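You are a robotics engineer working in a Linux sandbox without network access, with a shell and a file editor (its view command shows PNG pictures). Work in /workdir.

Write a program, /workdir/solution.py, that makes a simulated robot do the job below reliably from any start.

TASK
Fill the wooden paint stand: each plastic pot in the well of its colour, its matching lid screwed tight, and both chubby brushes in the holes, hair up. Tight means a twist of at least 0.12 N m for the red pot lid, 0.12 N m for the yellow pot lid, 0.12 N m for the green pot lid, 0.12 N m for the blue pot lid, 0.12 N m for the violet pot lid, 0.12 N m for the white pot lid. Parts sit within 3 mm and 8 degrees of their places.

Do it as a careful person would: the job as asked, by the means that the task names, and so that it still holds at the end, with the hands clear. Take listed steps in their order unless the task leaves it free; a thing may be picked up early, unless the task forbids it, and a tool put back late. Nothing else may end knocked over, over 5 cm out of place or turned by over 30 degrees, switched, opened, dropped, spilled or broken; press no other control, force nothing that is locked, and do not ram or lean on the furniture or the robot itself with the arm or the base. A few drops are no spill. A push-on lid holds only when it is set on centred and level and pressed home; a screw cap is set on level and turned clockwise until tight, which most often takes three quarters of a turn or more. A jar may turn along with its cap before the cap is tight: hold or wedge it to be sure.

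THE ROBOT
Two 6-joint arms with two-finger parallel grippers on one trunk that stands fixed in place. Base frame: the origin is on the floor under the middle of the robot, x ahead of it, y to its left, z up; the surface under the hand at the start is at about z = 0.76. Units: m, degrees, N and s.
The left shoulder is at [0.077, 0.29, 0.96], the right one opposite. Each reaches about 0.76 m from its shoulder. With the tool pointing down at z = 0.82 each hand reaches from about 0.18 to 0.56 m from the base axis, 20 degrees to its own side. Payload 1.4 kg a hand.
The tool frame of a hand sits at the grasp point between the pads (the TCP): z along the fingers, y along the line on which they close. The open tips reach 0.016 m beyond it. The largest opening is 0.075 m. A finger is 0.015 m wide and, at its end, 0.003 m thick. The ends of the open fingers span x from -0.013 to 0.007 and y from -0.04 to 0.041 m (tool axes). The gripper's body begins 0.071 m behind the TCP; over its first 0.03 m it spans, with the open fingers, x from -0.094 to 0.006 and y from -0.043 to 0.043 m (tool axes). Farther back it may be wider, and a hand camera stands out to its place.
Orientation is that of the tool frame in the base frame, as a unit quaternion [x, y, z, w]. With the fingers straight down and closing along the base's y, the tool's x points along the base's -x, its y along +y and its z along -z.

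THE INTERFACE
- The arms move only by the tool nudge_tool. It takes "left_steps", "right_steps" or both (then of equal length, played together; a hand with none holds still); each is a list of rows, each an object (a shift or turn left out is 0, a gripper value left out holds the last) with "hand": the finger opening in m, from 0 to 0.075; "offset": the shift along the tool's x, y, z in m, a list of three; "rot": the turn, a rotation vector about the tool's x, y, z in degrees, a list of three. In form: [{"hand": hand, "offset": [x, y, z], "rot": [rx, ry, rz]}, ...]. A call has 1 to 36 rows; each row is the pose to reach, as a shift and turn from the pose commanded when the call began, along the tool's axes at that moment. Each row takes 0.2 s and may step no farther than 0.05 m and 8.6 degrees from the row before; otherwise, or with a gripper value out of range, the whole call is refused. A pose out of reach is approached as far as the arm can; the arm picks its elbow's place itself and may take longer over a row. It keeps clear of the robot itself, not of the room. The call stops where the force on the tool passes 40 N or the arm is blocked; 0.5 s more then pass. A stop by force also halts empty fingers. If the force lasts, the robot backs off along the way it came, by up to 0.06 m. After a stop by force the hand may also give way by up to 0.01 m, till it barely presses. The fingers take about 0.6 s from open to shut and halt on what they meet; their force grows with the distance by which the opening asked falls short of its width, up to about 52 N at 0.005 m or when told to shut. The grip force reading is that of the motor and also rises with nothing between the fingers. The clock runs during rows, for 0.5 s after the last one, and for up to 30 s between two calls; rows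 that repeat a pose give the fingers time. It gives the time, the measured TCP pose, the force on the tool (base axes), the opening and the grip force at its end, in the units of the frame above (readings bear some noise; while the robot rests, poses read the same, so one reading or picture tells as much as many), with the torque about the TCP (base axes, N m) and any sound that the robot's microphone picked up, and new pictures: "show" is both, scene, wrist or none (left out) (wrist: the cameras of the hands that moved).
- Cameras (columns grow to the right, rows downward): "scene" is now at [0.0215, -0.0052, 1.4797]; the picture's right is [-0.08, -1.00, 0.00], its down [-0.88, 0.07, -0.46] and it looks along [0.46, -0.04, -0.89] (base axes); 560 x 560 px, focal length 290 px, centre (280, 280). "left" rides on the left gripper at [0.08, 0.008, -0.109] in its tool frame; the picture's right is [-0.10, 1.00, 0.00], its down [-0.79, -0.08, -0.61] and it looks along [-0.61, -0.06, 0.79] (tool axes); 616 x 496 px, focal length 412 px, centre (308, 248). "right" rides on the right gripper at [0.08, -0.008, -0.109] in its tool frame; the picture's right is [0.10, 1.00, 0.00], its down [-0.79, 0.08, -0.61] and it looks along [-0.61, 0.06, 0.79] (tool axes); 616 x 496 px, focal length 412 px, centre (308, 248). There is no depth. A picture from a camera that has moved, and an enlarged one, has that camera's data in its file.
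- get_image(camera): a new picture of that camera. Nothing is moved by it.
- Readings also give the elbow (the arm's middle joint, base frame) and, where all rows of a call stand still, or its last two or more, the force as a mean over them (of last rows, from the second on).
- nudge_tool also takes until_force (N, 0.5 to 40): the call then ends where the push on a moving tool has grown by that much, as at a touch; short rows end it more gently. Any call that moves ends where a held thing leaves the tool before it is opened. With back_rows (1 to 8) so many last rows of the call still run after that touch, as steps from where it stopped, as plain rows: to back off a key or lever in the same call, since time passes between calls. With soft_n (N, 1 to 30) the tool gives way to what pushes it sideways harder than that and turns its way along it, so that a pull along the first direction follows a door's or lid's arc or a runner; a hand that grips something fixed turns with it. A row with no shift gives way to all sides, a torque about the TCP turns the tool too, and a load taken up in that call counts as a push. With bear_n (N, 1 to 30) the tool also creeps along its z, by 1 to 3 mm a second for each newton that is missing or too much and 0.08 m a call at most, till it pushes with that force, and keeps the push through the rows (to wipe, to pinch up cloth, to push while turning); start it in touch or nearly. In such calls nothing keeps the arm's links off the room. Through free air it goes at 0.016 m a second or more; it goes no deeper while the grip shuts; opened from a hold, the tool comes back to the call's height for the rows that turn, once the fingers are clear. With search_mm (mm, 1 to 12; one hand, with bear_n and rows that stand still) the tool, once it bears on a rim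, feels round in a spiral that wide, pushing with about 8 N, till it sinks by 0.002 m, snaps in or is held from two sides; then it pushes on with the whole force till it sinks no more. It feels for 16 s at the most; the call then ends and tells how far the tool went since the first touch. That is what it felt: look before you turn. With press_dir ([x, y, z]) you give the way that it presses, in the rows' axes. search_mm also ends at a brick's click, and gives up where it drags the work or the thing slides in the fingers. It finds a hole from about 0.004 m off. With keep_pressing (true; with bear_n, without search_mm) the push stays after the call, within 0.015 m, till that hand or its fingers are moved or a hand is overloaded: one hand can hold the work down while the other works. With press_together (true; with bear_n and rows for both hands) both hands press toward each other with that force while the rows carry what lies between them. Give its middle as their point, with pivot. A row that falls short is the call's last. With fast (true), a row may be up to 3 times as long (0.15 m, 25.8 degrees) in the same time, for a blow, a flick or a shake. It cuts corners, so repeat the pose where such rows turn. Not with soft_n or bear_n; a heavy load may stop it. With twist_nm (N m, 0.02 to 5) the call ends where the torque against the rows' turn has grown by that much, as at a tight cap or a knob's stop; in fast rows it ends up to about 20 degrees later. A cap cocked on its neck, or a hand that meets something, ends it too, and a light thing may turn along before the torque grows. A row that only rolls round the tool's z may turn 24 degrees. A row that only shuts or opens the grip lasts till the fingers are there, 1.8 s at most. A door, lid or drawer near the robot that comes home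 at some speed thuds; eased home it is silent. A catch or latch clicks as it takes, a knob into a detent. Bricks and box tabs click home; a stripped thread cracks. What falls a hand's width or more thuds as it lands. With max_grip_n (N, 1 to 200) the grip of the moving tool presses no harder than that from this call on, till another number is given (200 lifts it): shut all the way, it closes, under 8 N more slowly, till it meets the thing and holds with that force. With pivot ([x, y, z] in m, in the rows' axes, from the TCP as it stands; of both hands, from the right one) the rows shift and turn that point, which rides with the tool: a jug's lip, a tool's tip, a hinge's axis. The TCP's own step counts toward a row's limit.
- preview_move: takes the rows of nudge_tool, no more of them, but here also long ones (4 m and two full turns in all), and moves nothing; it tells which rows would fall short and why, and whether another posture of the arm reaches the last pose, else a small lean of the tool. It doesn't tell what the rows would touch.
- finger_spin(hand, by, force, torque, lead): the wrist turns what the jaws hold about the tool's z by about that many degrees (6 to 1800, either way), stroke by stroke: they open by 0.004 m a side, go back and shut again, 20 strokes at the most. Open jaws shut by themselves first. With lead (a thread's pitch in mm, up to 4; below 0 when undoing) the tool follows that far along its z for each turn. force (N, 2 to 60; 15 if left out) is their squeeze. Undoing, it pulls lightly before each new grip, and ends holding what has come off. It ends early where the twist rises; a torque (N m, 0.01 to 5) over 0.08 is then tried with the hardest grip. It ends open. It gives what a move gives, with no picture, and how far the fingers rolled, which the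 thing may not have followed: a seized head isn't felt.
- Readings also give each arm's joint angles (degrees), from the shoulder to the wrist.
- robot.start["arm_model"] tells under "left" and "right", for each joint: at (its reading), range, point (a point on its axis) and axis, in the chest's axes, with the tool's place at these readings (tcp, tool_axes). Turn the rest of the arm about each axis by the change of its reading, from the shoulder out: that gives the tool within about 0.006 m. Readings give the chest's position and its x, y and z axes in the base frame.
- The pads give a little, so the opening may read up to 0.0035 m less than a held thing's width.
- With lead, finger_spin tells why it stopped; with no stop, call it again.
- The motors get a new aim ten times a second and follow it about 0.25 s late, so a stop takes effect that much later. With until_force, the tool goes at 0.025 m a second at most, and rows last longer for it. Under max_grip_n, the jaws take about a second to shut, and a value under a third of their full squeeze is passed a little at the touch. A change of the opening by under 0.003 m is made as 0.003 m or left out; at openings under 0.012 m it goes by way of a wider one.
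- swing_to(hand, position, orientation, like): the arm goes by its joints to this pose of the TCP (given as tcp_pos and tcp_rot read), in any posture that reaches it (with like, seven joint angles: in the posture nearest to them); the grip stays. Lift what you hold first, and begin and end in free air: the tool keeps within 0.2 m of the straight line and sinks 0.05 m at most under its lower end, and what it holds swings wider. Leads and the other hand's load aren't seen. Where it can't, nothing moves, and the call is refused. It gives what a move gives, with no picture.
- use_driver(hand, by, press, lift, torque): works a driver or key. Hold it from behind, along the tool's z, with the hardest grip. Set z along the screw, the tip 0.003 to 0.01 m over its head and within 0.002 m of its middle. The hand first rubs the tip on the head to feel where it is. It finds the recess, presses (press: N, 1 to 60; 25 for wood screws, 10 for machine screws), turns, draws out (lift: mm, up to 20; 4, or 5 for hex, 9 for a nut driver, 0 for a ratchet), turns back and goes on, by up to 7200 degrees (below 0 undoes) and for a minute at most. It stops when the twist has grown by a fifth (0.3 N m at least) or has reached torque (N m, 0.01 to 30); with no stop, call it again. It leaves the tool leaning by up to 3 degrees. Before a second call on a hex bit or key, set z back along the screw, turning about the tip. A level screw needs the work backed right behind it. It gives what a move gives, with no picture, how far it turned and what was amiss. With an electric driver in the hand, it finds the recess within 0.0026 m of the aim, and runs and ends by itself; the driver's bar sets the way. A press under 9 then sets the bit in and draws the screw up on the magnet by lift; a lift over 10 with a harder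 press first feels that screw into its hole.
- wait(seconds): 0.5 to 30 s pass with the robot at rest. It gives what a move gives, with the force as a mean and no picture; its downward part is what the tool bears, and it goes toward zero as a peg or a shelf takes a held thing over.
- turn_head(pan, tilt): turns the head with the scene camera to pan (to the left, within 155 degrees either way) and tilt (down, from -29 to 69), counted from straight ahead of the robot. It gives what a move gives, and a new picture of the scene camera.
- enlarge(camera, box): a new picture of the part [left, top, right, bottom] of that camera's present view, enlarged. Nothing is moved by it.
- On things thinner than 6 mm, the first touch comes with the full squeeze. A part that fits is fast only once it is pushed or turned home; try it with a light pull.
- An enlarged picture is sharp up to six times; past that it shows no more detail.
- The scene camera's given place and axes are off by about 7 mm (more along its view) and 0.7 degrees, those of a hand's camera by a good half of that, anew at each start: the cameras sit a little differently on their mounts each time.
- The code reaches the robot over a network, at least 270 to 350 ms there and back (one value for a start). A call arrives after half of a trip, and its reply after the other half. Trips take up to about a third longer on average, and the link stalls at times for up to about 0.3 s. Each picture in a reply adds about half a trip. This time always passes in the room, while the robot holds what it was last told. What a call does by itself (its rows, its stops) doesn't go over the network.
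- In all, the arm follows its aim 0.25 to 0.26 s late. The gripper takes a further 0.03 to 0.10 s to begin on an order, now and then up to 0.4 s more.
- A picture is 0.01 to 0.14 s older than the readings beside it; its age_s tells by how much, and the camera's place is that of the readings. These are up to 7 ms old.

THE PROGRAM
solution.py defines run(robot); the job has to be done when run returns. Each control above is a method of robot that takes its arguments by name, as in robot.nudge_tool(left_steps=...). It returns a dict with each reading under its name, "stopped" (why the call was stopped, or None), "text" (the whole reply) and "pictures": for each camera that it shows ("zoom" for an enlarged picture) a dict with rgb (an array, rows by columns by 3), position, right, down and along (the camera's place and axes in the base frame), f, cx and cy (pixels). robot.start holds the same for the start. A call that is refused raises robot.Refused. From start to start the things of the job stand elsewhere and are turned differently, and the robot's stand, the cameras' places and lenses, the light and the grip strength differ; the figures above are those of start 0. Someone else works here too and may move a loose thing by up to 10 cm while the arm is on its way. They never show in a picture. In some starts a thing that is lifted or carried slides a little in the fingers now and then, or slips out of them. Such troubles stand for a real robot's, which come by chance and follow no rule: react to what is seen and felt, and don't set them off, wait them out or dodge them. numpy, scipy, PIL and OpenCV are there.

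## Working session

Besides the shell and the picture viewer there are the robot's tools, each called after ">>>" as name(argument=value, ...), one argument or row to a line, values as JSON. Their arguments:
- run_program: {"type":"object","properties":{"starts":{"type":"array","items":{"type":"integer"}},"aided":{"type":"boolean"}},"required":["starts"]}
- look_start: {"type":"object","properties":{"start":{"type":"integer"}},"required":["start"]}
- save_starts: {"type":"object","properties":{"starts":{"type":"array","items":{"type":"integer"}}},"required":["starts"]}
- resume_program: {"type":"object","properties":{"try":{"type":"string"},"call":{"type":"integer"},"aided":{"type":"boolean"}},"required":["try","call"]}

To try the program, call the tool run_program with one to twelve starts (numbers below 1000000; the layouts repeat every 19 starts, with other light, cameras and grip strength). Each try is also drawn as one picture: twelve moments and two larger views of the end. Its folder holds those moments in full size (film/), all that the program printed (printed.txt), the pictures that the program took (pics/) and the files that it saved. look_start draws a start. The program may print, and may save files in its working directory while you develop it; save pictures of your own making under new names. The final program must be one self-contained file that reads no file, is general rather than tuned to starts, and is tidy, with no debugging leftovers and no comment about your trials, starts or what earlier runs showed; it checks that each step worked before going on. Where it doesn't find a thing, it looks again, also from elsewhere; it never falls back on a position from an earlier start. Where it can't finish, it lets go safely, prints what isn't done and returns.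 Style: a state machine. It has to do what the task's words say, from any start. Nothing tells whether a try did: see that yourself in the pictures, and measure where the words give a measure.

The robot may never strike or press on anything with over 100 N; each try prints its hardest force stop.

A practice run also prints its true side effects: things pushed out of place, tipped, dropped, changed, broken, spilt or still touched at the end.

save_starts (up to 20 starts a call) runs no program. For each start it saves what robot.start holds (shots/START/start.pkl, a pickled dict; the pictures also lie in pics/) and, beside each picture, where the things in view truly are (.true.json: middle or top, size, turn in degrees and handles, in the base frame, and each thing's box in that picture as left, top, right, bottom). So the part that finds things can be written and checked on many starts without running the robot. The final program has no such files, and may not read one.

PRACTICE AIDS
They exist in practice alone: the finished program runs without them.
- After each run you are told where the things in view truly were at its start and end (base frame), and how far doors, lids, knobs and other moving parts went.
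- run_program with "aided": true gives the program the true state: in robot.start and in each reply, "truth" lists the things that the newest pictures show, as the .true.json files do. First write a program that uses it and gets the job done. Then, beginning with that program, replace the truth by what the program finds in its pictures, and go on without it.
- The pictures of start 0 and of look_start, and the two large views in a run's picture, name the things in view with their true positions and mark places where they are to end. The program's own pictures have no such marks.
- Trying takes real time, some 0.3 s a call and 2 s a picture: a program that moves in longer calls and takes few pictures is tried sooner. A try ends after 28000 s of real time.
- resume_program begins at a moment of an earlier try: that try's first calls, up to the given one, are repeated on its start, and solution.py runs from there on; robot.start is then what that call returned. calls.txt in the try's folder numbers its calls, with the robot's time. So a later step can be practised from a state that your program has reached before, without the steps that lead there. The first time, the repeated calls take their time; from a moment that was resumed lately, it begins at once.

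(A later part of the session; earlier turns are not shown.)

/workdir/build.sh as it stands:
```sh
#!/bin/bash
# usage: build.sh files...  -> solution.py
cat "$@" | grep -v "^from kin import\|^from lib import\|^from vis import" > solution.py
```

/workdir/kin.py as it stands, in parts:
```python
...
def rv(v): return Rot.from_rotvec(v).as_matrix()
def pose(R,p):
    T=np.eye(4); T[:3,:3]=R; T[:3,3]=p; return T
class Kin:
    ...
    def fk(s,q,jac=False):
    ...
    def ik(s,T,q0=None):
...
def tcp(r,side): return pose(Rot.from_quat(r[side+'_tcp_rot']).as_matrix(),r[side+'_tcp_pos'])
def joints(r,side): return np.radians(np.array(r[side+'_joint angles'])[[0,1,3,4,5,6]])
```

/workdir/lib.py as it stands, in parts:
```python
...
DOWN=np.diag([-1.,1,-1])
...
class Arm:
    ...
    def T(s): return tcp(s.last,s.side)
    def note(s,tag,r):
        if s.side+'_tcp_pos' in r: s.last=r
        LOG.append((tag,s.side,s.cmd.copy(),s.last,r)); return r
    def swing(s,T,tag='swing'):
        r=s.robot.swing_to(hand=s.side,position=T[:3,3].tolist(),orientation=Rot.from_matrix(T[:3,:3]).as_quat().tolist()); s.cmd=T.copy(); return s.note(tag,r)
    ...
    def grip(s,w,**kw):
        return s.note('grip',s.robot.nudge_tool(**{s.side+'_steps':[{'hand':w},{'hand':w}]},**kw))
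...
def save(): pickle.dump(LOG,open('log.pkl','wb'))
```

View /workdir/v/a.png

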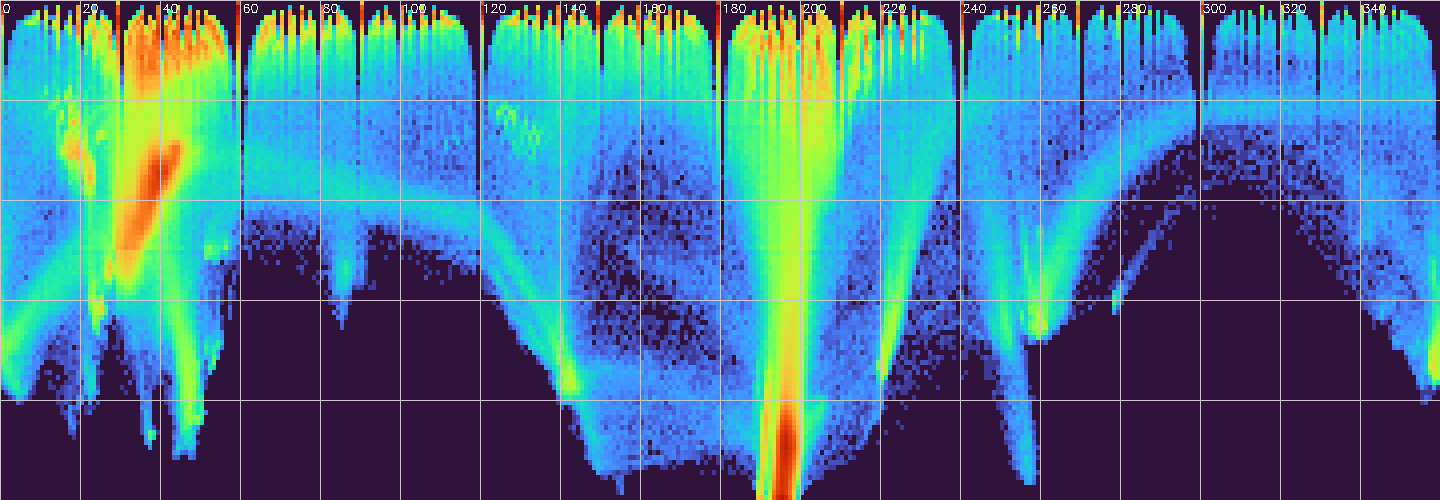

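```bash
cd /workdir; cat > vis.py <<'EOF'
from kin import *
import cv2
HUES={'red':358,'yellow':47,'green':142,'blue':222,'violet':260}
COLOURS=list(HUES)+['white']
WELLS={'red':(.045,.087),'green':(.045,.022),'violet':(.045,-.043),'yellow':(-.026,.087),'blue':(-.026,.022),'white':(-.026,-.043)}
HOLES=[(.04,-.1),(-.03,-.1)]
def ramp(x,a,b): return np.clip((x-a)/(b-a),0,1)
def inv(T): return pose(T[:3,:3].T,-T[:3,:3].T@T[:3,3])
def apply(T,P): return np.asarray(P)@T[:3,:3].T+T[:3,3]
def twist(x): return pose(rv(x[3:]),x[:3])
def untwist(T): return np.r_[T[:3,3],Rot.from_matrix(T[:3,:3]).as_rotvec()]
class View:
    def __init__(s,p):
        s.rgb=p['rgb'].astype(np.float32)/255
        s.C=pose(Rot.from_matrix(np.array([p['right'],p['down'],p['along']]).T).as_matrix(),p['position'])
        s.f=p['f']; s.c=np.array([p['cx'],p['cy']])-.5
        s.hsv=cv2.cvtColor(cv2.GaussianBlur(s.rgb,(0,0),.8),cv2.COLOR_RGB2HSV); s.maps={}
    def like(s,name):
        if name not in s.maps:
            h,sat,v=cv2.split(s.hsv)
            near=lambda a,lo,hi: ramp(np.abs((h-a+180)%360-180),hi,lo)
            if name=='white': m=ramp(sat,.24,.14)*ramp(v,.3,.42)
            elif name=='yellow': m=near(48,8,13)*ramp(sat,.55,.68)*ramp(v,.2,.3)
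            elif name=='wood': m=near(35,12,20)*ramp(sat,.18,.26)*ramp(sat,.72,.62)*ramp(v,.1,.2)
            elif name=='table': m=near(196,8,14)*ramp(sat,.55,.75)
            else: m=near(HUES[name],10,17)*ramp(sat,.3,.48)*ramp(v,.1,.18)
            s.maps[name]=m.astype(np.float32)
        return s.maps[name]
    def pix(s,Pc): return Pc[...,:2]/Pc[...,2:]*s.f+s.c
    def sample(s,img,uv):
        uv=uv.astype(np.float32); return cv2.remap(img,uv[...,0],uv[...,1],cv2.INTER_LINEAR,borderMode=cv2.BORDER_REPLICATE)
    def inside(s,uv,m=2): return (uv[...,0]>m)&(uv[...,1]>m)&(uv[...,0]<s.rgb.shape[1]-1-m)&(uv[...,1]<s.rgb.shape[0]-1-m)
def circle(r,z=0,c=(0,0),n=48):
    a=np.arange(n)*2*np.pi/n; N=np.c_[np.cos(a),np.sin(a),0*a]; return N*r+[c[0],c[1],z],N
def find_edges(v,uv,n,reach,img,img2=None):
    t=np.arange(-reach-4,reach+4.1,1.); pts=uv[:,None]+n[:,None]*t[None,:,None]
    a=v.sample(img,pts); b=1-a if img2 is None else v.sample(img2,pts)
    k=np.arange(4,len(t)-4)
    sc=(a[:,k-2]+a[:,k-3])*(b[:,k+2]+b[:,k+3])/4+.1*(a[:,k-1]-a[:,k+1])
    j=(sc*(1-.3*(t[k]/(reach+1))**2)).argmax(1); i=np.arange(len(uv)); q=sc[i,j]; t0=t[k][j]
    u=np.arange(-2.5,2.6,.5)
    for _ in range(2):
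        pr=v.sample(v.rgb,uv[:,None]+n[:,None]*(t0[:,None]+u)[...,None])
        g=(np.diff(pr,axis=1)**2).sum(2)+1e-9; t0=t0+(g*(u[1:]-.25)).sum(1)/g.sum(1)
    return t0,np.where(v.inside(uv+n*t0[:,None],4),q,0)
def fit_stand(v,X,reaches=(14,8,4,3,2),wells=WELLS,rad=.025):
    "X: stand top in camera frame"
    cs=[circle(rad,0,wells[c]) for c in COLOURS]; P=np.vstack([c[0] for c in cs]); N=np.vstack([c[1] for c in cs]); Tn=np.cross([0,0,1],N)
    for reach in reaches:
        uv=v.pix(apply(X,P)); d=v.pix(apply(X,P+1e-4*Tn))-uv; n=np.c_[d[:,1],-d[:,0]]; n/=np.linalg.norm(n,axis=1)[:,None]
        n*=np.sign(((v.pix(apply(X,P+1e-4*N))-uv)*n).sum(1))[:,None]
        e=[find_edges(v,uv[i*48:i*48+48],n[i*48:i*48+48],reach,v.like(c),v.like('wood')) for i,c in enumerate(COLOURS)]
        t=np.concatenate([a for a,b in e]); ok=np.concatenate([b for a,b in e])>.4
        obs=uv+n*t[:,None]
        if ok.sum()<40: return None
        for it in range(4):
            f=lambda x:((v.pix(apply(X@twist(x),P))-obs)*n).sum(1)[ok]
            r=f(np.zeros(6)); J=np.array([(f(np.eye(6)[i]*1e-5)-r)/1e-5 for i in range(6)]).T
            w=1/(1+(r/max(.3,reach/5))**2)
            X=X@twist(-np.linalg.solve(J.T@(J*w[:,None])+np.eye(6),J.T@(w*r)))
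    return X,ok.sum(),np.median(np.abs(r)),(P[ok],obs[ok],n[ok])
def stand_from_blobs(v,X0):
    pts={}
    for c in HUES:
        m=(v.like(c)>.5).astype(np.uint8); k,lab,st,cen=cv2.connectedComponentsWithStats(m)
        pc=apply(X0,[*WELLS[c],0]); uv=v.pix(pc); r=.025*v.f/pc[2]
        best=[i for i in range(1,k) if np.linalg.norm(cen[i]-uv)<1.8*r and st[i,4]>.5*r*r*.6]
        if best: i=max(best,key=lambda i:st[i,4]); pts[c]=(st[i,:2]+st[i,2:4]/2-uv,st[i,4]/r/r)
    if not pts: return X0
    d=np.median([p[0] for p in pts.values()],0)
    return pose(rv([-d[1]/v.f,d[0]/v.f,0]),[0,0,0])@X0
EOF
cat > m3.py <<'EOF'
from vis import *
import pickle,sys
np.set_printoptions(precision=2,suppress=True,linewidth=170)
out={}
for run,st in [('004_start0',(.415,-.05)),('004_start3',(.415,.05))]:
    log=pickle.load(open(f'runs/{run}/log.pkl','rb')); S=pose(np.eye(3),[*st,.788]); D=[]
    for tag,side,cmd,last,r in log:
        if tag not in('cal','back','small'): continue
        v=View(r['pictures'][side]); X=stand_from_blobs(v,inv(v.C)@S); f=fit_stand(v,X)
        if f is None: print('fail'); continue
        X,n,res,obs=f; Ct=S@inv(X); T=tcp(last,side); Tt=Ct@inv(v.C)@T
        print(run[4:],side[0],tag,n,'%.2f'%res,'q',np.degrees(joints(last,side)).round(0),'cmd',(T[:3,3]-cmd[:3,3])*1e3,'dp',(Tt[:3,3]-T[:3,3])*1e3,'dr',np.degrees(untwist(Tt@inv(T))[3:]))
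        D.append((tag,side,last,v.C,Ct,n,res,obs,v.f,v.c))
    out[run]=(S,D)
pickle.dump(out,open('cal.pkl','wb'))
EOF
python3 m3.py | head -70
```

```text
start0 l cal 263 0.08 q [37. 35. 73. 67. 89. 77.] cmd [-0.68  1.5   1.25] dp [  0.51   4.15 -10.25] dr [ 2.45 -2.03 -1.54]
start0 l cal 168 0.08 q [ 46.  46.  64.  51.  91. -19.] cmd [0.98 0.96 3.13] dp [ 6.93 -0.51 -7.71] dr [ 2.28 -2.04 -0.99]
start0 l cal 235 0.10 q [ 52.  46.  55.  72. 105. -21.] cmd [-0.34 -0.41 -0.97] dp [ 6.96 -0.85 -5.17] dr [ 2.11 -1.84 -1.52]
start0 l cal 247 0.10 q [32. 31. 90. 35. 77. 17.] cmd [-0.08  0.93 -2.47] dp [  4.4   -0.13 -10.69] dr [ 2.49 -1.93 -0.88]
start0 l cal 259 0.11 q [ 18.  12. 101.  53.  56.  18.] cmd [ 2.52 -0.49 -0.29] dp [  1.3   -1.37 -13.21] dr [ 2.38 -1.89 -1.  ]
start0 l back 262 0.12 q [ 18.  12. 101.  53.  56.  18.] cmd [ 2.12  2.41 -1.09] dp [  2.12  -0.15 -13.32] dr [ 2.4  -1.85 -0.8 ]
start0 l back 260 0.12 q [ 18.  11. 102.  53.  56.  18.] cmd [-0.48  0.51  0.81] dp [  1.37  -1.54 -13.16] dr [ 2.34 -1.9  -1.05]
start0 l back 260 0.11 q [ 18.  11. 102.  53.  55.  18.] cmd [-1.98  1.21  0.31] dp [  2.13  -0.31 -12.88] dr [ 2.37 -1.88 -0.81]
start0 l back 261 0.12 q [ 18.  12. 102.  52.  56.  18.] cmd [ 0.72 -0.09 -2.59] dp [  1.39  -1.52 -13.22] dr [ 2.41 -1.88 -0.98]
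start0 l back 262 0.11 q [ 18.  11. 102.  53.  56.  18.] cmd [0.32 0.81 1.91] dp [  1.37  -1.67 -12.9 ] dr [ 2.42 -1.89 -0.98]
start0 l back 262 0.12 q [ 18.  12. 102.  52.  56.  18.] cmd [-0.08  0.11 -3.99] dp [  1.77  -0.64 -13.07] dr [ 2.42 -1.86 -0.95]
start0 l small 263 0.12 q [ 18.  12. 102.  52.  56.  18.] cmd [ 0.32 -0.49 -3.49] dp [  1.58  -1.09 -13.  ] dr [ 2.38 -1.83 -0.99]
start0 l small 264 0.11 q [ 18.  12. 102.  53.  56.  18.] cmd [ 0.12 -0.49 -3.19] dp [  1.3   -1.31 -13.19] dr [ 2.41 -1.87 -1.06]
start0 l small 263 0.12 q [ 18.  12. 102.  53.  56.  18.] cmd [ 0.42 -0.59 -3.19] dp [  1.14  -1.04 -13.15] dr [ 2.41 -1.83 -1.04]
start0 l small 263 0.12 q [ 18.  12. 102.  53.  56.  18.] cmd [ 0.82 -0.59 -1.89] dp [  1.29  -1.56 -13.24] dr [ 2.42 -1.85 -1.03]
start0 l small 264 0.10 q [ 18.  12. 102.  53.  56.  18.] cmd [ 0.52 -0.39 -1.49] dp [  1.43  -1.6  -13.11] dr [ 2.42 -1.83 -1.04]
start0 l cal 269 0.10 q [30. 36. 76. 55. 69. -2.] cmd [0.21 0.9  1.57] dp [  4.43   0.23 -11.19] dr [ 2.26 -1.92 -1.07]
start0 l cal 210 0.09 q [ 40.  24.  97.  40. 100.  79.] cmd [ 0.32  1.   -2.4 ] dp [ 2.5   3.85 -9.64] dr [ 2.64 -1.87 -0.94]
start0 l cal 288 0.10 q [ 38.  42.  51.  82.  79. 110.] cmd [-1.18  0.67  1.28] dp [ -4.24  -0.47 -12.71] dr [ 2.71 -2.28 -1.74]
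start0 l cal 284 0.08 q [37. 48. 42. 88. 79. 82.] cmd [ 19.05 -65.29  20.95] dp [ -2.84   1.39 -12.45] dr [ 2.5  -2.25 -1.78]
start0 l cal 284 0.09 q [37. 48. 42. 88. 79. 82.] cmd [24.64 -0.37 49.66] dp [ -2.89   1.44 -12.58] dr [ 2.49 -2.25 -1.79]
start0 l cal 285 0.08 q [ 34.  28.  79.  64.  70. 117.] cmd [ 7.09 -1.2  27.49] dp [ -4.58  -2.17 -13.16] dr [ 2.81 -2.28 -1.46]
start0 l cal 281 0.08 q [36. 30. 73. 67. 75. 71.] cmd [ 1.86 -9.85 33.59] dp [ -0.27   2.06 -13.03] dr [ 2.47 -2.42 -1.2 ]
start0 l cal 189 0.10 q [23. 43. 79. 38. 43.  4.] cmd [-25.06  -2.14   0.09] dp [  2.11  -6.24 -14.13] dr [ 2.25 -1.97 -0.65]
start0 l cal 213 0.08 q [ 55.  44.  39.  88. 104.  -6.] cmd [21.48 -0.1  34.11] dp [ 5.73 -0.64 -6.14] dr [ 2.01 -2.18 -1.51]
start0 l cal 217 0.08 q [ 54.  44.  39.  88. 103.  -5.] cmd [-78.68 -19.21 125.22] dp [ 5.72 -0.65 -6.51] dr [ 2.12 -2.14 -1.61]
start0 l cal 216 0.09 q [ 54.  44.  39.  88. 103.  -5.] cmd [ -73.35 -102.5    88.35] dp [ 5.01 -1.23 -6.39] dr [ 2.11 -2.13 -1.65]
start0 l cal 180 0.08 q [ 70.  37.  81.  52. 125. -26.] cmd [-131.51  -22.93   14.33] dp [ 8.5  -3.17 -2.39] dr [ 2.06 -2.37 -1.27]
start0 l cal 249 0.08 q [ 58.   4. 121.  23. 119.   2.] cmd [-31.12  32.53  39.29] dp [ 7.27  0.04 -1.59] dr [ 2.31 -2.1  -0.77]
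start0 l cal 180 0.11 q [ 74.  26.  94.  44. 139.   2.] cmd [-128.72  -21.65   16.34] dp [ 8.35 -1.24  1.18] dr [ 2.17 -2.47 -0.91]
start0 l cal 164 0.10 q [ 64.   5. 101.  45. 120.   2.] cmd [-83.81 -36.93  47.33] dp [ 6.69 -1.17 -1.86] dr [ 2.23 -2.43 -0.86]
start0 l cal 177 0.09 q [ 71.  25. 102.  29. 135.  -3.] cmd [-115.82   -8.14   15.9 ] dp [ 8.77 -0.63  0.52] dr [ 2.26 -2.39 -0.67]
start0 l cal 267 0.11 q [ 82.   1. 159. -34. 146. -92.] cmd [-39.54  63.51 -15.63] dp [ 4.78 -5.53  1.15] dr [ 2.17 -2.19  0.76]
start0 r cal 236 0.11 q [29. 52. 55. 76. 83. 68.] cmd [-0.56 -2.13  1.18] dp [  7.8  -10.12  -7.46] dr [-5.36  0.94  1.2 ]
start0 r cal 265 0.09 q [ 44.  27.  87.  61. 100. -44.] cmd [ 0.65  0.05 -1.43] dp [  4.45 -10.53  -3.01] dr [-5.25  0.58  0.98]
start0 r cal 235 0.10 q [36. 50. 56. 75. 98. 11.] cmd [ 0.28 -0.36  1.72] dp [ 6.3  -6.29 -2.22] dr [-4.94  0.43  1.52]
start0 r cal 263 0.10 q [ 30.  36.  69.  73.  73. -59.] cmd [-1.41 -0.41 -5.09] dp [-0.3  -6.83 -4.12] dr [-4.5   1.5   1.23]
start0 r cal 245 0.10 q [37. 37. 78. 53. 94. 43.] cmd [ 0.21 -1.13  2.86] dp [  7.75 -10.12  -7.32] dr [-5.63  0.6   0.52]
start0 r back 250 0.11 q [37. 38. 78. 53. 94. 43.] cmd [ 0.11 -2.53 -2.74] dp [  7.78 -10.66  -7.6 ] dr [-5.64  0.7   0.57]
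start0 r back 251 0.11 q [37. 37. 79. 53. 95. 44.] cmd [-1.19  0.87  2.26] dp [ 6.73 -8.69 -7.32] dr [-5.66  0.56  0.74]
start0 r back 267 0.11 q [38. 38. 78. 53. 95. 44.] cmd [-1.89  0.77 -3.84] dp [ 6.75 -8.86 -7.78] dr [-5.69  0.6   0.82]
start0 r back 241 0.10 q [37. 37. 78. 53. 94. 43.] cmd [ 1.21 -0.23  1.36] dp [  7.81 -10.45  -7.43] dr [-5.64  0.57  0.5 ]
start0 r back 243 0.10 q [37. 37. 78. 53. 94. 44.] cmd [0.91 0.47 3.46] dp [  7.73 -10.28  -7.34] dr [-5.65  0.58  0.53]
start0 r back 260 0.10 q [37. 38. 78. 53. 94. 43.] cmd [-0.99 -1.83 -5.54] dp [ 7.24 -9.66 -8.06] dr [-5.65  0.64  0.69]
start0 r small 254 0.11 q [37. 38. 78. 53. 94. 44.] cmd [-0.69 -1.33 -4.24] dp [  7.66 -10.37  -7.64] dr [-5.65  0.65  0.61]
start0 r small 252 0.10 q [37. 38. 78. 53. 94. 44.] cmd [-0.49 -1.93 -3.64] dp [  7.78 -10.37  -7.65] dr [-5.65  0.65  0.6 ]
start0 r small 247 0.11 q [37. 38. 77. 53. 94. 44.] cmd [ 0.51 -1.23 -1.24] dp [  7.93 -10.54  -7.76] dr [-5.68  0.6   0.55]
start0 r small 250 0.10 q [38. 38. 77. 53. 94. 44.] cmd [-0.29 -1.63 -1.64] dp [  8.04 -10.6   -7.64] dr [-5.63  0.6   0.57]
start0 r small 250 0.09 q [38. 38. 77. 53. 94. 44.] cmd [-0.59 -1.73 -1.34] dp [  7.98 -10.44  -7.72] dr [-5.65  0.58  0.56]
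start0 r cal 229 0.10 q [32. 53. 45. 80. 88. 60.] cmd [-0.83  0.01 -4.  ] dp [ 5.61 -8.54 -8.18] dr [-5.58  0.84  1.3 ]
start0 r cal 253 0.10 q [ 48.  32.  87.  52. 111.  12.] cmd [ 1.39 -1.05 -1.67] dp [  8.67 -10.3   -4.43] dr [-5.78 -0.2   0.89]
start0 r cal 271 0.09 q [21. 37. 87. 53. 62. 57.] cmd [-0.03 -0.16 -2.39] dp [ 6.2  -4.32 -9.97] dr [-4.95  1.8   1.1 ]
start0 r cal 264 0.08 q [37. 28. 77. 71. 93. 79.] cmd [-1.42 -0.49 -3.02] dp [  8.95 -11.25  -8.6 ] dr [-5.91  0.55  0.87]
start0 r cal 159 0.07 q [ 35.  33.  74.  73.  97. 111.] cmd [-0.33  0.76  1.66] dp [  6.7  -12.08  -7.53] dr [-5.76  0.9   1.36]
start0 r cal 261 0.09 q [ 41.  32.  82.  60. 104.  78.] cmd [ 0.42 -0.28 -2.19] dp [ 10.08 -12.85  -7.12] dr [-6.06  0.41  0.81]
start0 r cal 207 0.09 q [ 40.  18. 101.  40. 104.  80.] cmd [0.44 0.12 0.05] dp [  8.37 -11.14 -10.32] dr [-6.06  0.58  0.33]
start0 r cal 284 0.08 q [ 16.   8. 107.  48.  58.  47.] cmd [-0.19  0.1  -1.13] dp [  6.24  -2.18 -10.95] dr [-4.49  2.02  0.14]
start0 r cal 242 0.12 q [28. 43. 72. 61. 78. 97.] cmd [ 0.17 -0.92  3.68] dp [  7.82 -11.81 -11.51] dr [-5.72  1.46  0.91]
start0 r cal 263 0.11 q [36. 45. 65. 70. 95. 36.] cmd [ 0.82 -1.42 -3.26] dp [ 8.26 -9.66 -4.7 ] dr [-5.37  0.58  1.09]
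start0 r cal 280 0.09 q [11. 31. 91. 58. 51. 59.] cmd [ 0.59 -0.12 -4.02] dp [  6.35  -0.84 -10.25] dr [-4.18  2.44  1.15]
start0 r cal 261 0.10 q [21. 30. 93. 46. 56.  7.] cmd [ 0.47 -0.61 -1.51] dp [ 4.57 -4.32 -7.56] dr [-4.5   1.69  0.2 ]
start0 r cal 215 0.08 q [ 44.  43.  63.  70. 113.  51.] cmd [-0.12 -0.41  1.17] dp [ 10.26 -10.59  -3.85] dr [-5.94 -0.03  0.97]
start0 r cal 278 0.11 q [  7.   5. 111.  54.  59.  25.] cmd [ 2.4   0.58 -2.28] dp [ 4.51 -0.44 -7.26] dr [-3.66  2.56  0.47]
start0 r cal 230 0.10 q [ 42.  47.  59.  75. 111.  32.] cmd [ 0.14 -0.27 -0.31] dp [ 9.76 -8.35 -2.28] dr [-5.46  0.06  1.3 ]
start0 r cal 179 0.11 q [15. 42. 69. 73. 67. 95.] cmd [-0.68 -0.52 -2.68] dp [  4.41  -5.89 -11.53] dr [-4.42  2.4   1.55]
start0 r cal 218 0.08 q [37. 39. 56. 78. 96. 65.] cmd [ 0.67 -0.59 -3.04] dp [ 7.63 -9.85 -8.07] dr [-5.82  0.54  0.81]
start3 l cal 265 0.09 q [25. 23. 90. 62. 88. 65.] cmd [-0.88  0.1  -0.05] dp [-2.67 -1.8  -0.5 ] dr [-0.62 -0.36  3.58]
start3 l cal 255 0.13 q [33. 51. 56. 75. 93. -9.] cmd [ 0.67 -0.35  0.15] dp [-4.2   1.69 -3.  ] dr [-0.46 -1.2   4.03]
start3 l cal 190 0.13 q [ 41.  38.  66.  69.  96. -19.] cmd [-0.24  0.79 -1.53] dp [-5.88  2.12 -3.57] dr [-0.99 -0.79  3.84]
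start3 l cal 173 0.12 q [ 37.  31.  90.  40.  88. -28.] cmd [ 0.58  0.86 -1.67] dp [-6.3   2.35 -2.69] dr [-1.05 -0.09  3.44]Exception ignored on flushing sys.stdout:
BrokenPipeError: [Errno 32] Broken pipe
```

```bash
cd /workdir; python3 m3.py >/dev/null; cat > m4.py <<'EOF'
from vis import *
import pickle,sys
from scipy.optimize import least_squares
np.set_printoptions(precision=2,suppress=True,linewidth=170)
out=pickle.load(open('cal.pkl','rb'))
for run,(S,D) in out.items():
    st=pickle.load(open(f'shots/{run[9:]}/start.pkl','rb'))
    for side in('left','right'):
        k=Kin(st,side); d=[x for x in D if x[1]==side and x[0]=='cal']
        qs=[k.ik(tcp(x[2],side),joints(x[2],side)) for x in d]; qs=[joints(x[2],side) if q is None else q for q,x in zip(qs,d)]
        M=inv(tcp(d[0][2],side))@d[0][3]
        Ms=[inv(k.fk(q))@x[3] for q,x in zip(qs,d)]
        def grav(q):
            T,J,P=k.fk(q,True); A=J[3:].T
            ms=[(1,(P[1]+P[2])/2,1.3),(2,(P[2]+P[3])/2,1.0),(3,P[4],.4),(4,P[5],.4),(5,apply(T,[-.04,0,-.09]),.7)]
            return np.array([sum(m*9.8*np.dot(A[i],np.cross(c-P[i],[0,0,-1])) for j,c,m in ms if j>=i) for i in range(6)])
        G=[grav(q) for q in qs]
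        for name,free in [('off+cam',list(range(12))),('+grav',list(range(12))+list(range(13,17))),('+base',list(range(12))+list(range(13,17))+list(range(18,24))),('+gain',list(range(12))+list(range(13,17))+list(range(24,30))),('all',list(range(30)))]:
            def res(y,prior=True):
                x=np.zeros(30); x[free]=y; r=[]
                for q,g,e,M in zip(qs,G,d,Ms):
                    C=twist(x[18:24])@k.fk(q+x[:6]+x[12:18]*g+x[24:30]*(q-k.at))@M@twist(x[6:12]); E=untwist(inv(e[4]@inv(M))@C@inv(M)); r.append(np.r_[E[:3]*1e3,np.degrees(E[3:])*5])
                r=np.array(r)
                return np.r_[r.ravel(),x[:6]/.05*.3,x[6:9]/.004*.3,x[9:12]/.007*.3,x[12:]/.02*.3] if prior else (r,x)
            s=least_squares(res,np.zeros(len(free))); r,x=res(s.x,False)
            print(run,side,name,'rms mm',r[:,:3].std(0),'deg',r[:,3:].std(0)/5,'\n    dq',np.degrees(x[:6]),'cam',x[6:9]*1e3,np.degrees(x[9:12]),'g',np.degrees(x[12:18]),'base',x[18:21]*1e3,np.degrees(x[21:24]),'gain',x[24:]*100)
EOF
python3 m4.py
```

```text
004_start0 left off+cam rms mm [1.03 1.15 1.05] deg [0.14 0.2  0.22] 
    dq [ 0.96  0.58 -0.56  0.33  2.95 -1.47] cam [ 1.64 -4.79  6.51] [-0.29  0.01 -0.35] g [0. 0. 0. 0. 0. 0.] base [0. 0. 0.] [0. 0. 0.] gain [0. 0. 0. 0. 0. 0.]
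004_start0 left +grav rms mm [0.82 1.14 1.06] deg [0.15 0.22 0.17] 
    dq [ 0.98  0.94 -0.49  0.23  2.96 -1.45] cam [ 1.79 -4.96  6.58] [-0.27  0.05 -0.35] g [ 0.   -0.04 -0.03  0.27  0.12  0.  ] base [0. 0. 0.] [0. 0. 0.] gain [0. 0. 0. 0. 0. 0.]
004_start0 left +base rms mm [0.48 0.59 0.38] deg [0.07 0.08 0.1 ] 
    dq [ 0.36  0.2  -0.24  0.32  2.33 -1.3 ] cam [ 3.24 -4.24  6.19] [-0.26 -0.1  -0.18] g [0.   0.04 0.01 0.28 0.52 0.  ] base [13.44 -1.04 -4.31] [ 0.09 -0.9  -0.29] gain [0. 0. 0. 0. 0. 0.]
004_start0 left +gain rms mm [0.72 1.14 1.06] deg [0.14 0.22 0.17] 
    dq [ 0.98  3.06 -1.87  0.31  2.98 -1.44] cam [ 1.75 -4.93  6.62] [-0.24  0.04 -0.35] g [ 0.   -0.33  0.25  0.01  0.09  0.  ] base [0. 0. 0.] [0. 0. 0.] gain [ 0.04  3.74  0.1  -0.02 -0.04  0.13]
004_start0 left all rms mm [0.5  0.6  0.29] deg [0.07 0.06 0.1 ] 
    dq [ 0.37  0.63 -0.48  0.34  2.28 -1.25] cam [ 3.41 -3.99  5.84] [-0.31 -0.11 -0.15] g [-0.    0.04  0.02  0.34  0.93  0.48] base [16.34 -3.29 -3.73] [-0.07 -1.1  -0.35] gain [-0.41  0.01  0.05  0.08  0.15 -0.07]
004_start0 right off+cam rms mm [2.62 2.37 2.36] deg [0.24 0.27 0.18] 
    dq [-0.09  2.91 -4.37  5.2   3.65 -0.88] cam [ 3.89 -1.57  5.78] [-0.33  0.14 -0.4 ] g [0. 0. 0. 0. 0. 0.] base [0. 0. 0.] [0. 0. 0.] gain [0. 0. 0. 0. 0. 0.]
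004_start0 right +grav rms mm [2.05 1.62 1.41] deg [0.35 0.19 0.18] 
    dq [-0.12  4.69 -6.93  4.96  3.68 -1.17] cam [ 4.41 -1.36  4.89] [-0.42  0.01 -0.19] g [ 0.   -0.16  0.47  0.75 -1.22  0.  ] base [0. 0. 0.] [0. 0. 0.] gain [0. 0. 0. 0. 0. 0.]
004_start0 right +base rms mm [0.75 0.49 0.45] deg [0.1  0.1  0.12] 
    dq [-0.06  1.31  1.81  4.01  2.43 -0.33] cam [3.12 0.1  3.16] [-0.57  0.02 -0.08] g [ 0.    0.03 -0.37  1.    0.85  0.  ] base [48.58 -0.01 -8.65] [-0.03 -2.14  0.82] gain [0. 0. 0. 0. 0. 0.]
004_start0 right +gain rms mm [1.42 1.13 1.52] deg [0.3  0.17 0.2 ] 
    dq [ -0.01   2.06 -10.48   5.33   3.63  -1.27] cam [4.19 0.05 3.05] [-0.56  0.   -0.08] g [ 0.    0.22  1.2  -1.   -1.32  0.  ] base [0. 0. 0.] [0. 0. 0.] gain [-1.95 -2.34  2.02 -0.3  -0.41  0.08]
004_start0 right all rms mm [0.76 0.45 0.35] deg [0.09 0.1  0.11] 
    dq [-0.08  1.23  1.47  4.2   2.46 -0.37] cam [3.16 1.14 1.94] [-0.6   0.05 -0.08] g [ 0.    0.06 -0.35  0.71  0.97  0.09] base [ 48.98   1.65 -11.05] [ 0.04 -2.18  0.83] gain [-0.73 -0.78 -0.66 -1.02  0.09  0.01]
004_start3 left off+cam rms mm [1.03 1.29 1.25] deg [0.11 0.13 0.17] 
    dq [-0.17 -1.22  2.86 -2.55 -0.15  3.55] cam [-0.89  0.23 -3.81] [0.13 0.26 0.17] g [0. 0. 0. 0. 0. 0.] base [0. 0. 0.] [0. 0. 0.] gain [0. 0. 0. 0. 0. 0.]
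004_start3 left +grav rms mm [0.95 1.13 0.82] deg [0.13 0.17 0.16] 
    dq [-0.17 -2.18  1.21 -2.44 -0.17  3.61] cam [-0.78  0.14 -3.37] [0.14 0.25 0.24] g [ 0.    0.09  0.33 -0.23  0.29  0.  ] base [0. 0. 0.] [0. 0. 0.] gain [0. 0. 0. 0. 0. 0.]
004_start3 left +base rms mm [0.52 0.53 0.25] deg [0.06 0.07 0.13] 
    dq [-0.25  0.17 -0.17 -1.5  -0.77  3.63] cam [-0.48 -1.68 -1.14] [0.17 0.31 0.14] g [0.   0.02 0.16 0.24 0.67 0.  ] base [ 9.48  8.12 -2.14] [ 0.25 -0.86 -0.09] gain [0. 0. 0. 0. 0. 0.]
004_start3 left +gain rms mm [0.72 0.82 0.94] deg [0.11 0.17 0.17] 
    dq [-0.24 -3.4   4.02 -2.81 -0.18  3.6 ] cam [-0.71  0.19 -3.49] [0.2  0.27 0.21] g [ 0.    0.33 -0.23  0.69  1.52  0.  ] base [0. 0. 0.] [0. 0. 0.] gain [ 0.38 -4.05 -1.22  0.27  1.52 -0.07]
004_start3 left all rms mm [0.53 0.54 0.22] deg [0.04 0.05 0.12] 
    dq [-0.21  0.33  0.51 -1.6  -0.77  3.62] cam [-0.53 -1.58 -1.27] [0.14 0.32 0.13] g [-0.    0.09  0.01  0.72  1.29  0.97] base [13.46  5.43 -0.72] [ 0.06 -1.17 -0.18] gain [-0.54 -0.7   0.28  0.9   0.25 -0.06]
004_start3 right off+cam rms mm [1.21 1.77 1.04] deg [0.22 0.19 0.13] 
    dq [-0.37  1.42 -1.84  2.94  1.33 -1.17] cam [ 2.07 -5.72  1.36] [0.22 0.24 0.1 ] g [0. 0. 0. 0. 0. 0.] base [0. 0. 0.] [0. 0. 0.] gain [0. 0. 0. 0. 0. 0.]
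004_start3 right +grav rms mm [1.09 1.33 0.65] deg [0.26 0.16 0.14] 
    dq [-0.39  2.37 -2.46  2.87  1.35 -1.25] cam [ 2.08 -6.01  1.11] [0.17 0.27 0.18] g [ 0.   -0.07  0.05  0.54 -0.17  0.  ] base [0. 0. 0.] [0. 0. 0.] gain [0. 0. 0. 0. 0. 0.]
004_start3 right +base rms mm [0.86 0.57 0.37] deg [0.08 0.08 0.11] 
    dq [ 0.09 -0.01  0.66  2.62  1.1  -0.44] cam [ 1.83 -5.87  0.23] [0.08 0.32 0.14] g [ 0.    0.02 -0.15  0.39  0.34  0.  ] base [14.24 -2.06 -4.49] [-0.09 -0.35  0.25] gain [0. 0. 0. 0. 0. 0.]
004_start3 right +gain rms mm [0.93 0.91 0.75] deg [0.2  0.16 0.15] 
    dq [-0.46  3.58 -5.09  3.46  1.33 -1.32] cam [ 2.3  -5.07 -0.49] [0.11 0.3  0.26] g [ 0.   -0.19  0.5  -0.34  0.07  0.  ] base [0. 0. 0.] [0. 0. 0.] gain [-1.27  2.48  1.42  0.42  0.01 -0.  ]
004_start3 right all rms mm [0.85 0.54 0.34] deg [0.07 0.07 0.1 ] 
    dq [-0.02  1.24 -0.38  2.76  1.06 -0.48] cam [ 1.87 -5.53 -0.24] [0.06 0.33 0.16] g [ 0.   -0.06  0.01  0.22  1.02  0.55] base [18.33  1.99 -3.7 ] [ 0.17 -0.65  0.32] gain [-0.51  0.95  0.14 -0.02  0.34 -0.07]
```

```bash
cd /workdir; cat > exp.py <<'EOF'
from lib import *
def run(robot):
    A={s:Arm(robot,s) for s in ('left','right')}
    park={'left':pose(DOWN,[.25,.52,1.0]),'right':pose(DOWN,[.25,-.52,1.0])}
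    for s in A: A[s].swing(park[s])
    r=A['left'].note('head',robot.turn_head(pan=0,tilt=60))
    p=r['pictures']['scene']; a=A['left']
    P=np.array([.33,0.0,1.0]); d=P-p['position']; d/=np.linalg.norm(d)
    def zoom(tag,P,half):
        c=np.array([p['right'],p['down'],p['along']])@(P-p['position']); u=c[:2]/c[2]*p['f']+280
        a.note(tag,robot.enlarge(camera='scene',box=[int(u[0]-half),int(u[1]-half),int(u[0]+half),int(u[1]+half)]))
    z=np.array([0,-1.,0]); z-=d*(z@d); z/=np.linalg.norm(z)
    for k,y in enumerate([d,np.cross(z,d),-np.cross(z,d),-d]):
        R=np.array([np.cross(y,z),y,z]).T
        try: a.swing(pose(R,P))
        except robot.Refused as e: print(k,e); continue
        print(k,a.last['left_joint angles'])
        zoom('g%d'%k,P+[0,.06,0],75)
    for w in (.075,.05,.035,.012,0):
        a.grip(w); a.note('f',robot.enlarge(camera='left',box=[150,150,460,400]))
    save()
EOF
./build.sh kin.py lib.py exp.py
```

```text
(no output)
```

>>> run_program(
  starts=[0],
)

```text
start 0: the program ran to its end; ended at 21 s after 19 calls; force stops 0; side effects: none; picture: runs/005_start0/film.png
truly, at the start (base frame, m): red paint pot middle [0.444, 0.357, 0.787], turned 78.0 degrees; yellow paint pot middle [0.299, 0.411, 0.778], turned -172.0 degrees; green paint pot middle [0.281, 0.196, 0.783], turned -61.0 degrees; blue paint pot middle [0.451, 0.202, 0.787], turned 30.0 degrees; violet paint pot middle [0.378, 0.202, 0.787], turned 129.0 degrees; white paint pot middle [0.381, 0.393, 0.783], turned 105.0 degrees; chubby paintbrush middle [0.386, 0.127, 0.784], turned -90.0 degrees; chubby paintbrush middle [0.383, -0.238, 0.784], turned -89.0 degrees; red pot lid middle [0.472, -0.318, 0.774], turned -3.0 degrees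; yellow pot lid middle [0.413, -0.477, 0.774], turned -79.0 degrees; green pot lid middle [0.392, -0.396, 0.774], turned -107.0 degrees; blue pot lid middle [0.414, -0.3, 0.774], turned -133.0 degrees; violet pot lid middle [0.482, -0.417, 0.772], turned 2.0 degrees; white pot lid middle [0.295, -0.483, 0.771], turned 77.0 degrees; paint pot board middle [0.385, 0.24, 0.771], turned -90.0 degrees; paint stand middle [0.415, -0.05, 0.774], turned -90.0 degrees
truly, at the end (base frame, m): red paint pot middle [0.444, 0.357, 0.787], turned 78.0 degrees; yellow paint pot middle [0.299, 0.411, 0.778], turned -172.0 degrees; green paint pot middle [0.281, 0.196, 0.783], turned -61.0 degrees; blue paint pot middle [0.451, 0.202, 0.787], turned 30.0 degrees; violet paint pot middle [0.378, 0.202, 0.787], turned 129.0 degrees; white paint pot middle [0.381, 0.393, 0.783], turned 105.0 degrees; chubby paintbrush middle [0.386, 0.127, 0.784], turned -90.0 degrees; chubby paintbrush middle [0.383, -0.238, 0.784], turned -89.0 degrees; red pot lid middle [0.472, -0.318, 0.774], turned -3.0 degrees; yellow pot lid middle [0.413, -0.477, 0.774], turned -79.0 degrees; green pot lid middle [0.392, -0.396, 0.774], turned -107.0 degrees; blue pot lid middle [0.414, -0.3, 0.774], turned -133.0 degrees; violet pot lid middle [0.482, -0.417, 0.772], turned 2.0 degrees; white pot lid middle [0.295, -0.483, 0.771], turned 77.0 degrees; paint stand middle [0.415, -0.05, 0.774], turned -90.0 degrees; lid board middle [0.384, -0.349, 0.771], turned -89.0 degrees
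0 [23.2, 16.3, 0.0, 135.9, -62.5, 23.6, 57.8]
1 [28.2, 4.2, 0.0, 147.7, -62.2, 28.0, -31.9]
2 it found no way there; nothing moved
3 it found no way there; nothing moved
```

```bash
cd /workdir; cat > m5.py <<'EOF'
from vis import *
import pickle
log=pickle.load(open('runs/005_start0/log.pkl','rb')); ims=[]
for tag,side,cmd,last,r in log:
    if tag in('g0','g1'):
        v=View(r['pictures']['zoom']); T=tcp(last,'left'); im=(np.clip(v.rgb*1.0,0,1)**.6*255).astype(np.uint8)[:,:,::-1]
        ax=0 if tag=='g0' else 1
        g=np.mgrid[-.12:.12:.0003,-.2:.04:.0003]; P=np.zeros(g.shape[1:]+(3,)); P[...,ax]=g[0]; P[...,2]=g[1]
        im=v.sample(np.ascontiguousarray(im),v.pix(apply(inv(v.C)@T,P)))
        for k in range(0,13):
            x=int(k*.02/.0003); cv2.line(im,(x,0),(x,800),(0,255,255),1); cv2.line(im,(0,x),(800,x),(0,255,255),1)
            cv2.putText(im,str(-200+20*k),(x+2,12),0,.4,(0,0,255)); cv2.putText(im,str(-120+20*k),(2,x-2),0,.4,(0,0,255))
        ims.append(im)
cv2.imwrite('v/a.png',np.hstack(ims))
ims=[(np.clip(r['pictures']['zoom']['rgb']/255.,0,1)**.6*255).astype(np.uint8)[:,:,::-1] for tag,side,cmd,last,r in log if tag=='f']
cv2.imwrite('v/b.png',np.hstack([ims[0],ims[2],ims[4]]))
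EOF
python3 m5.py
```

```text
(no output)
```

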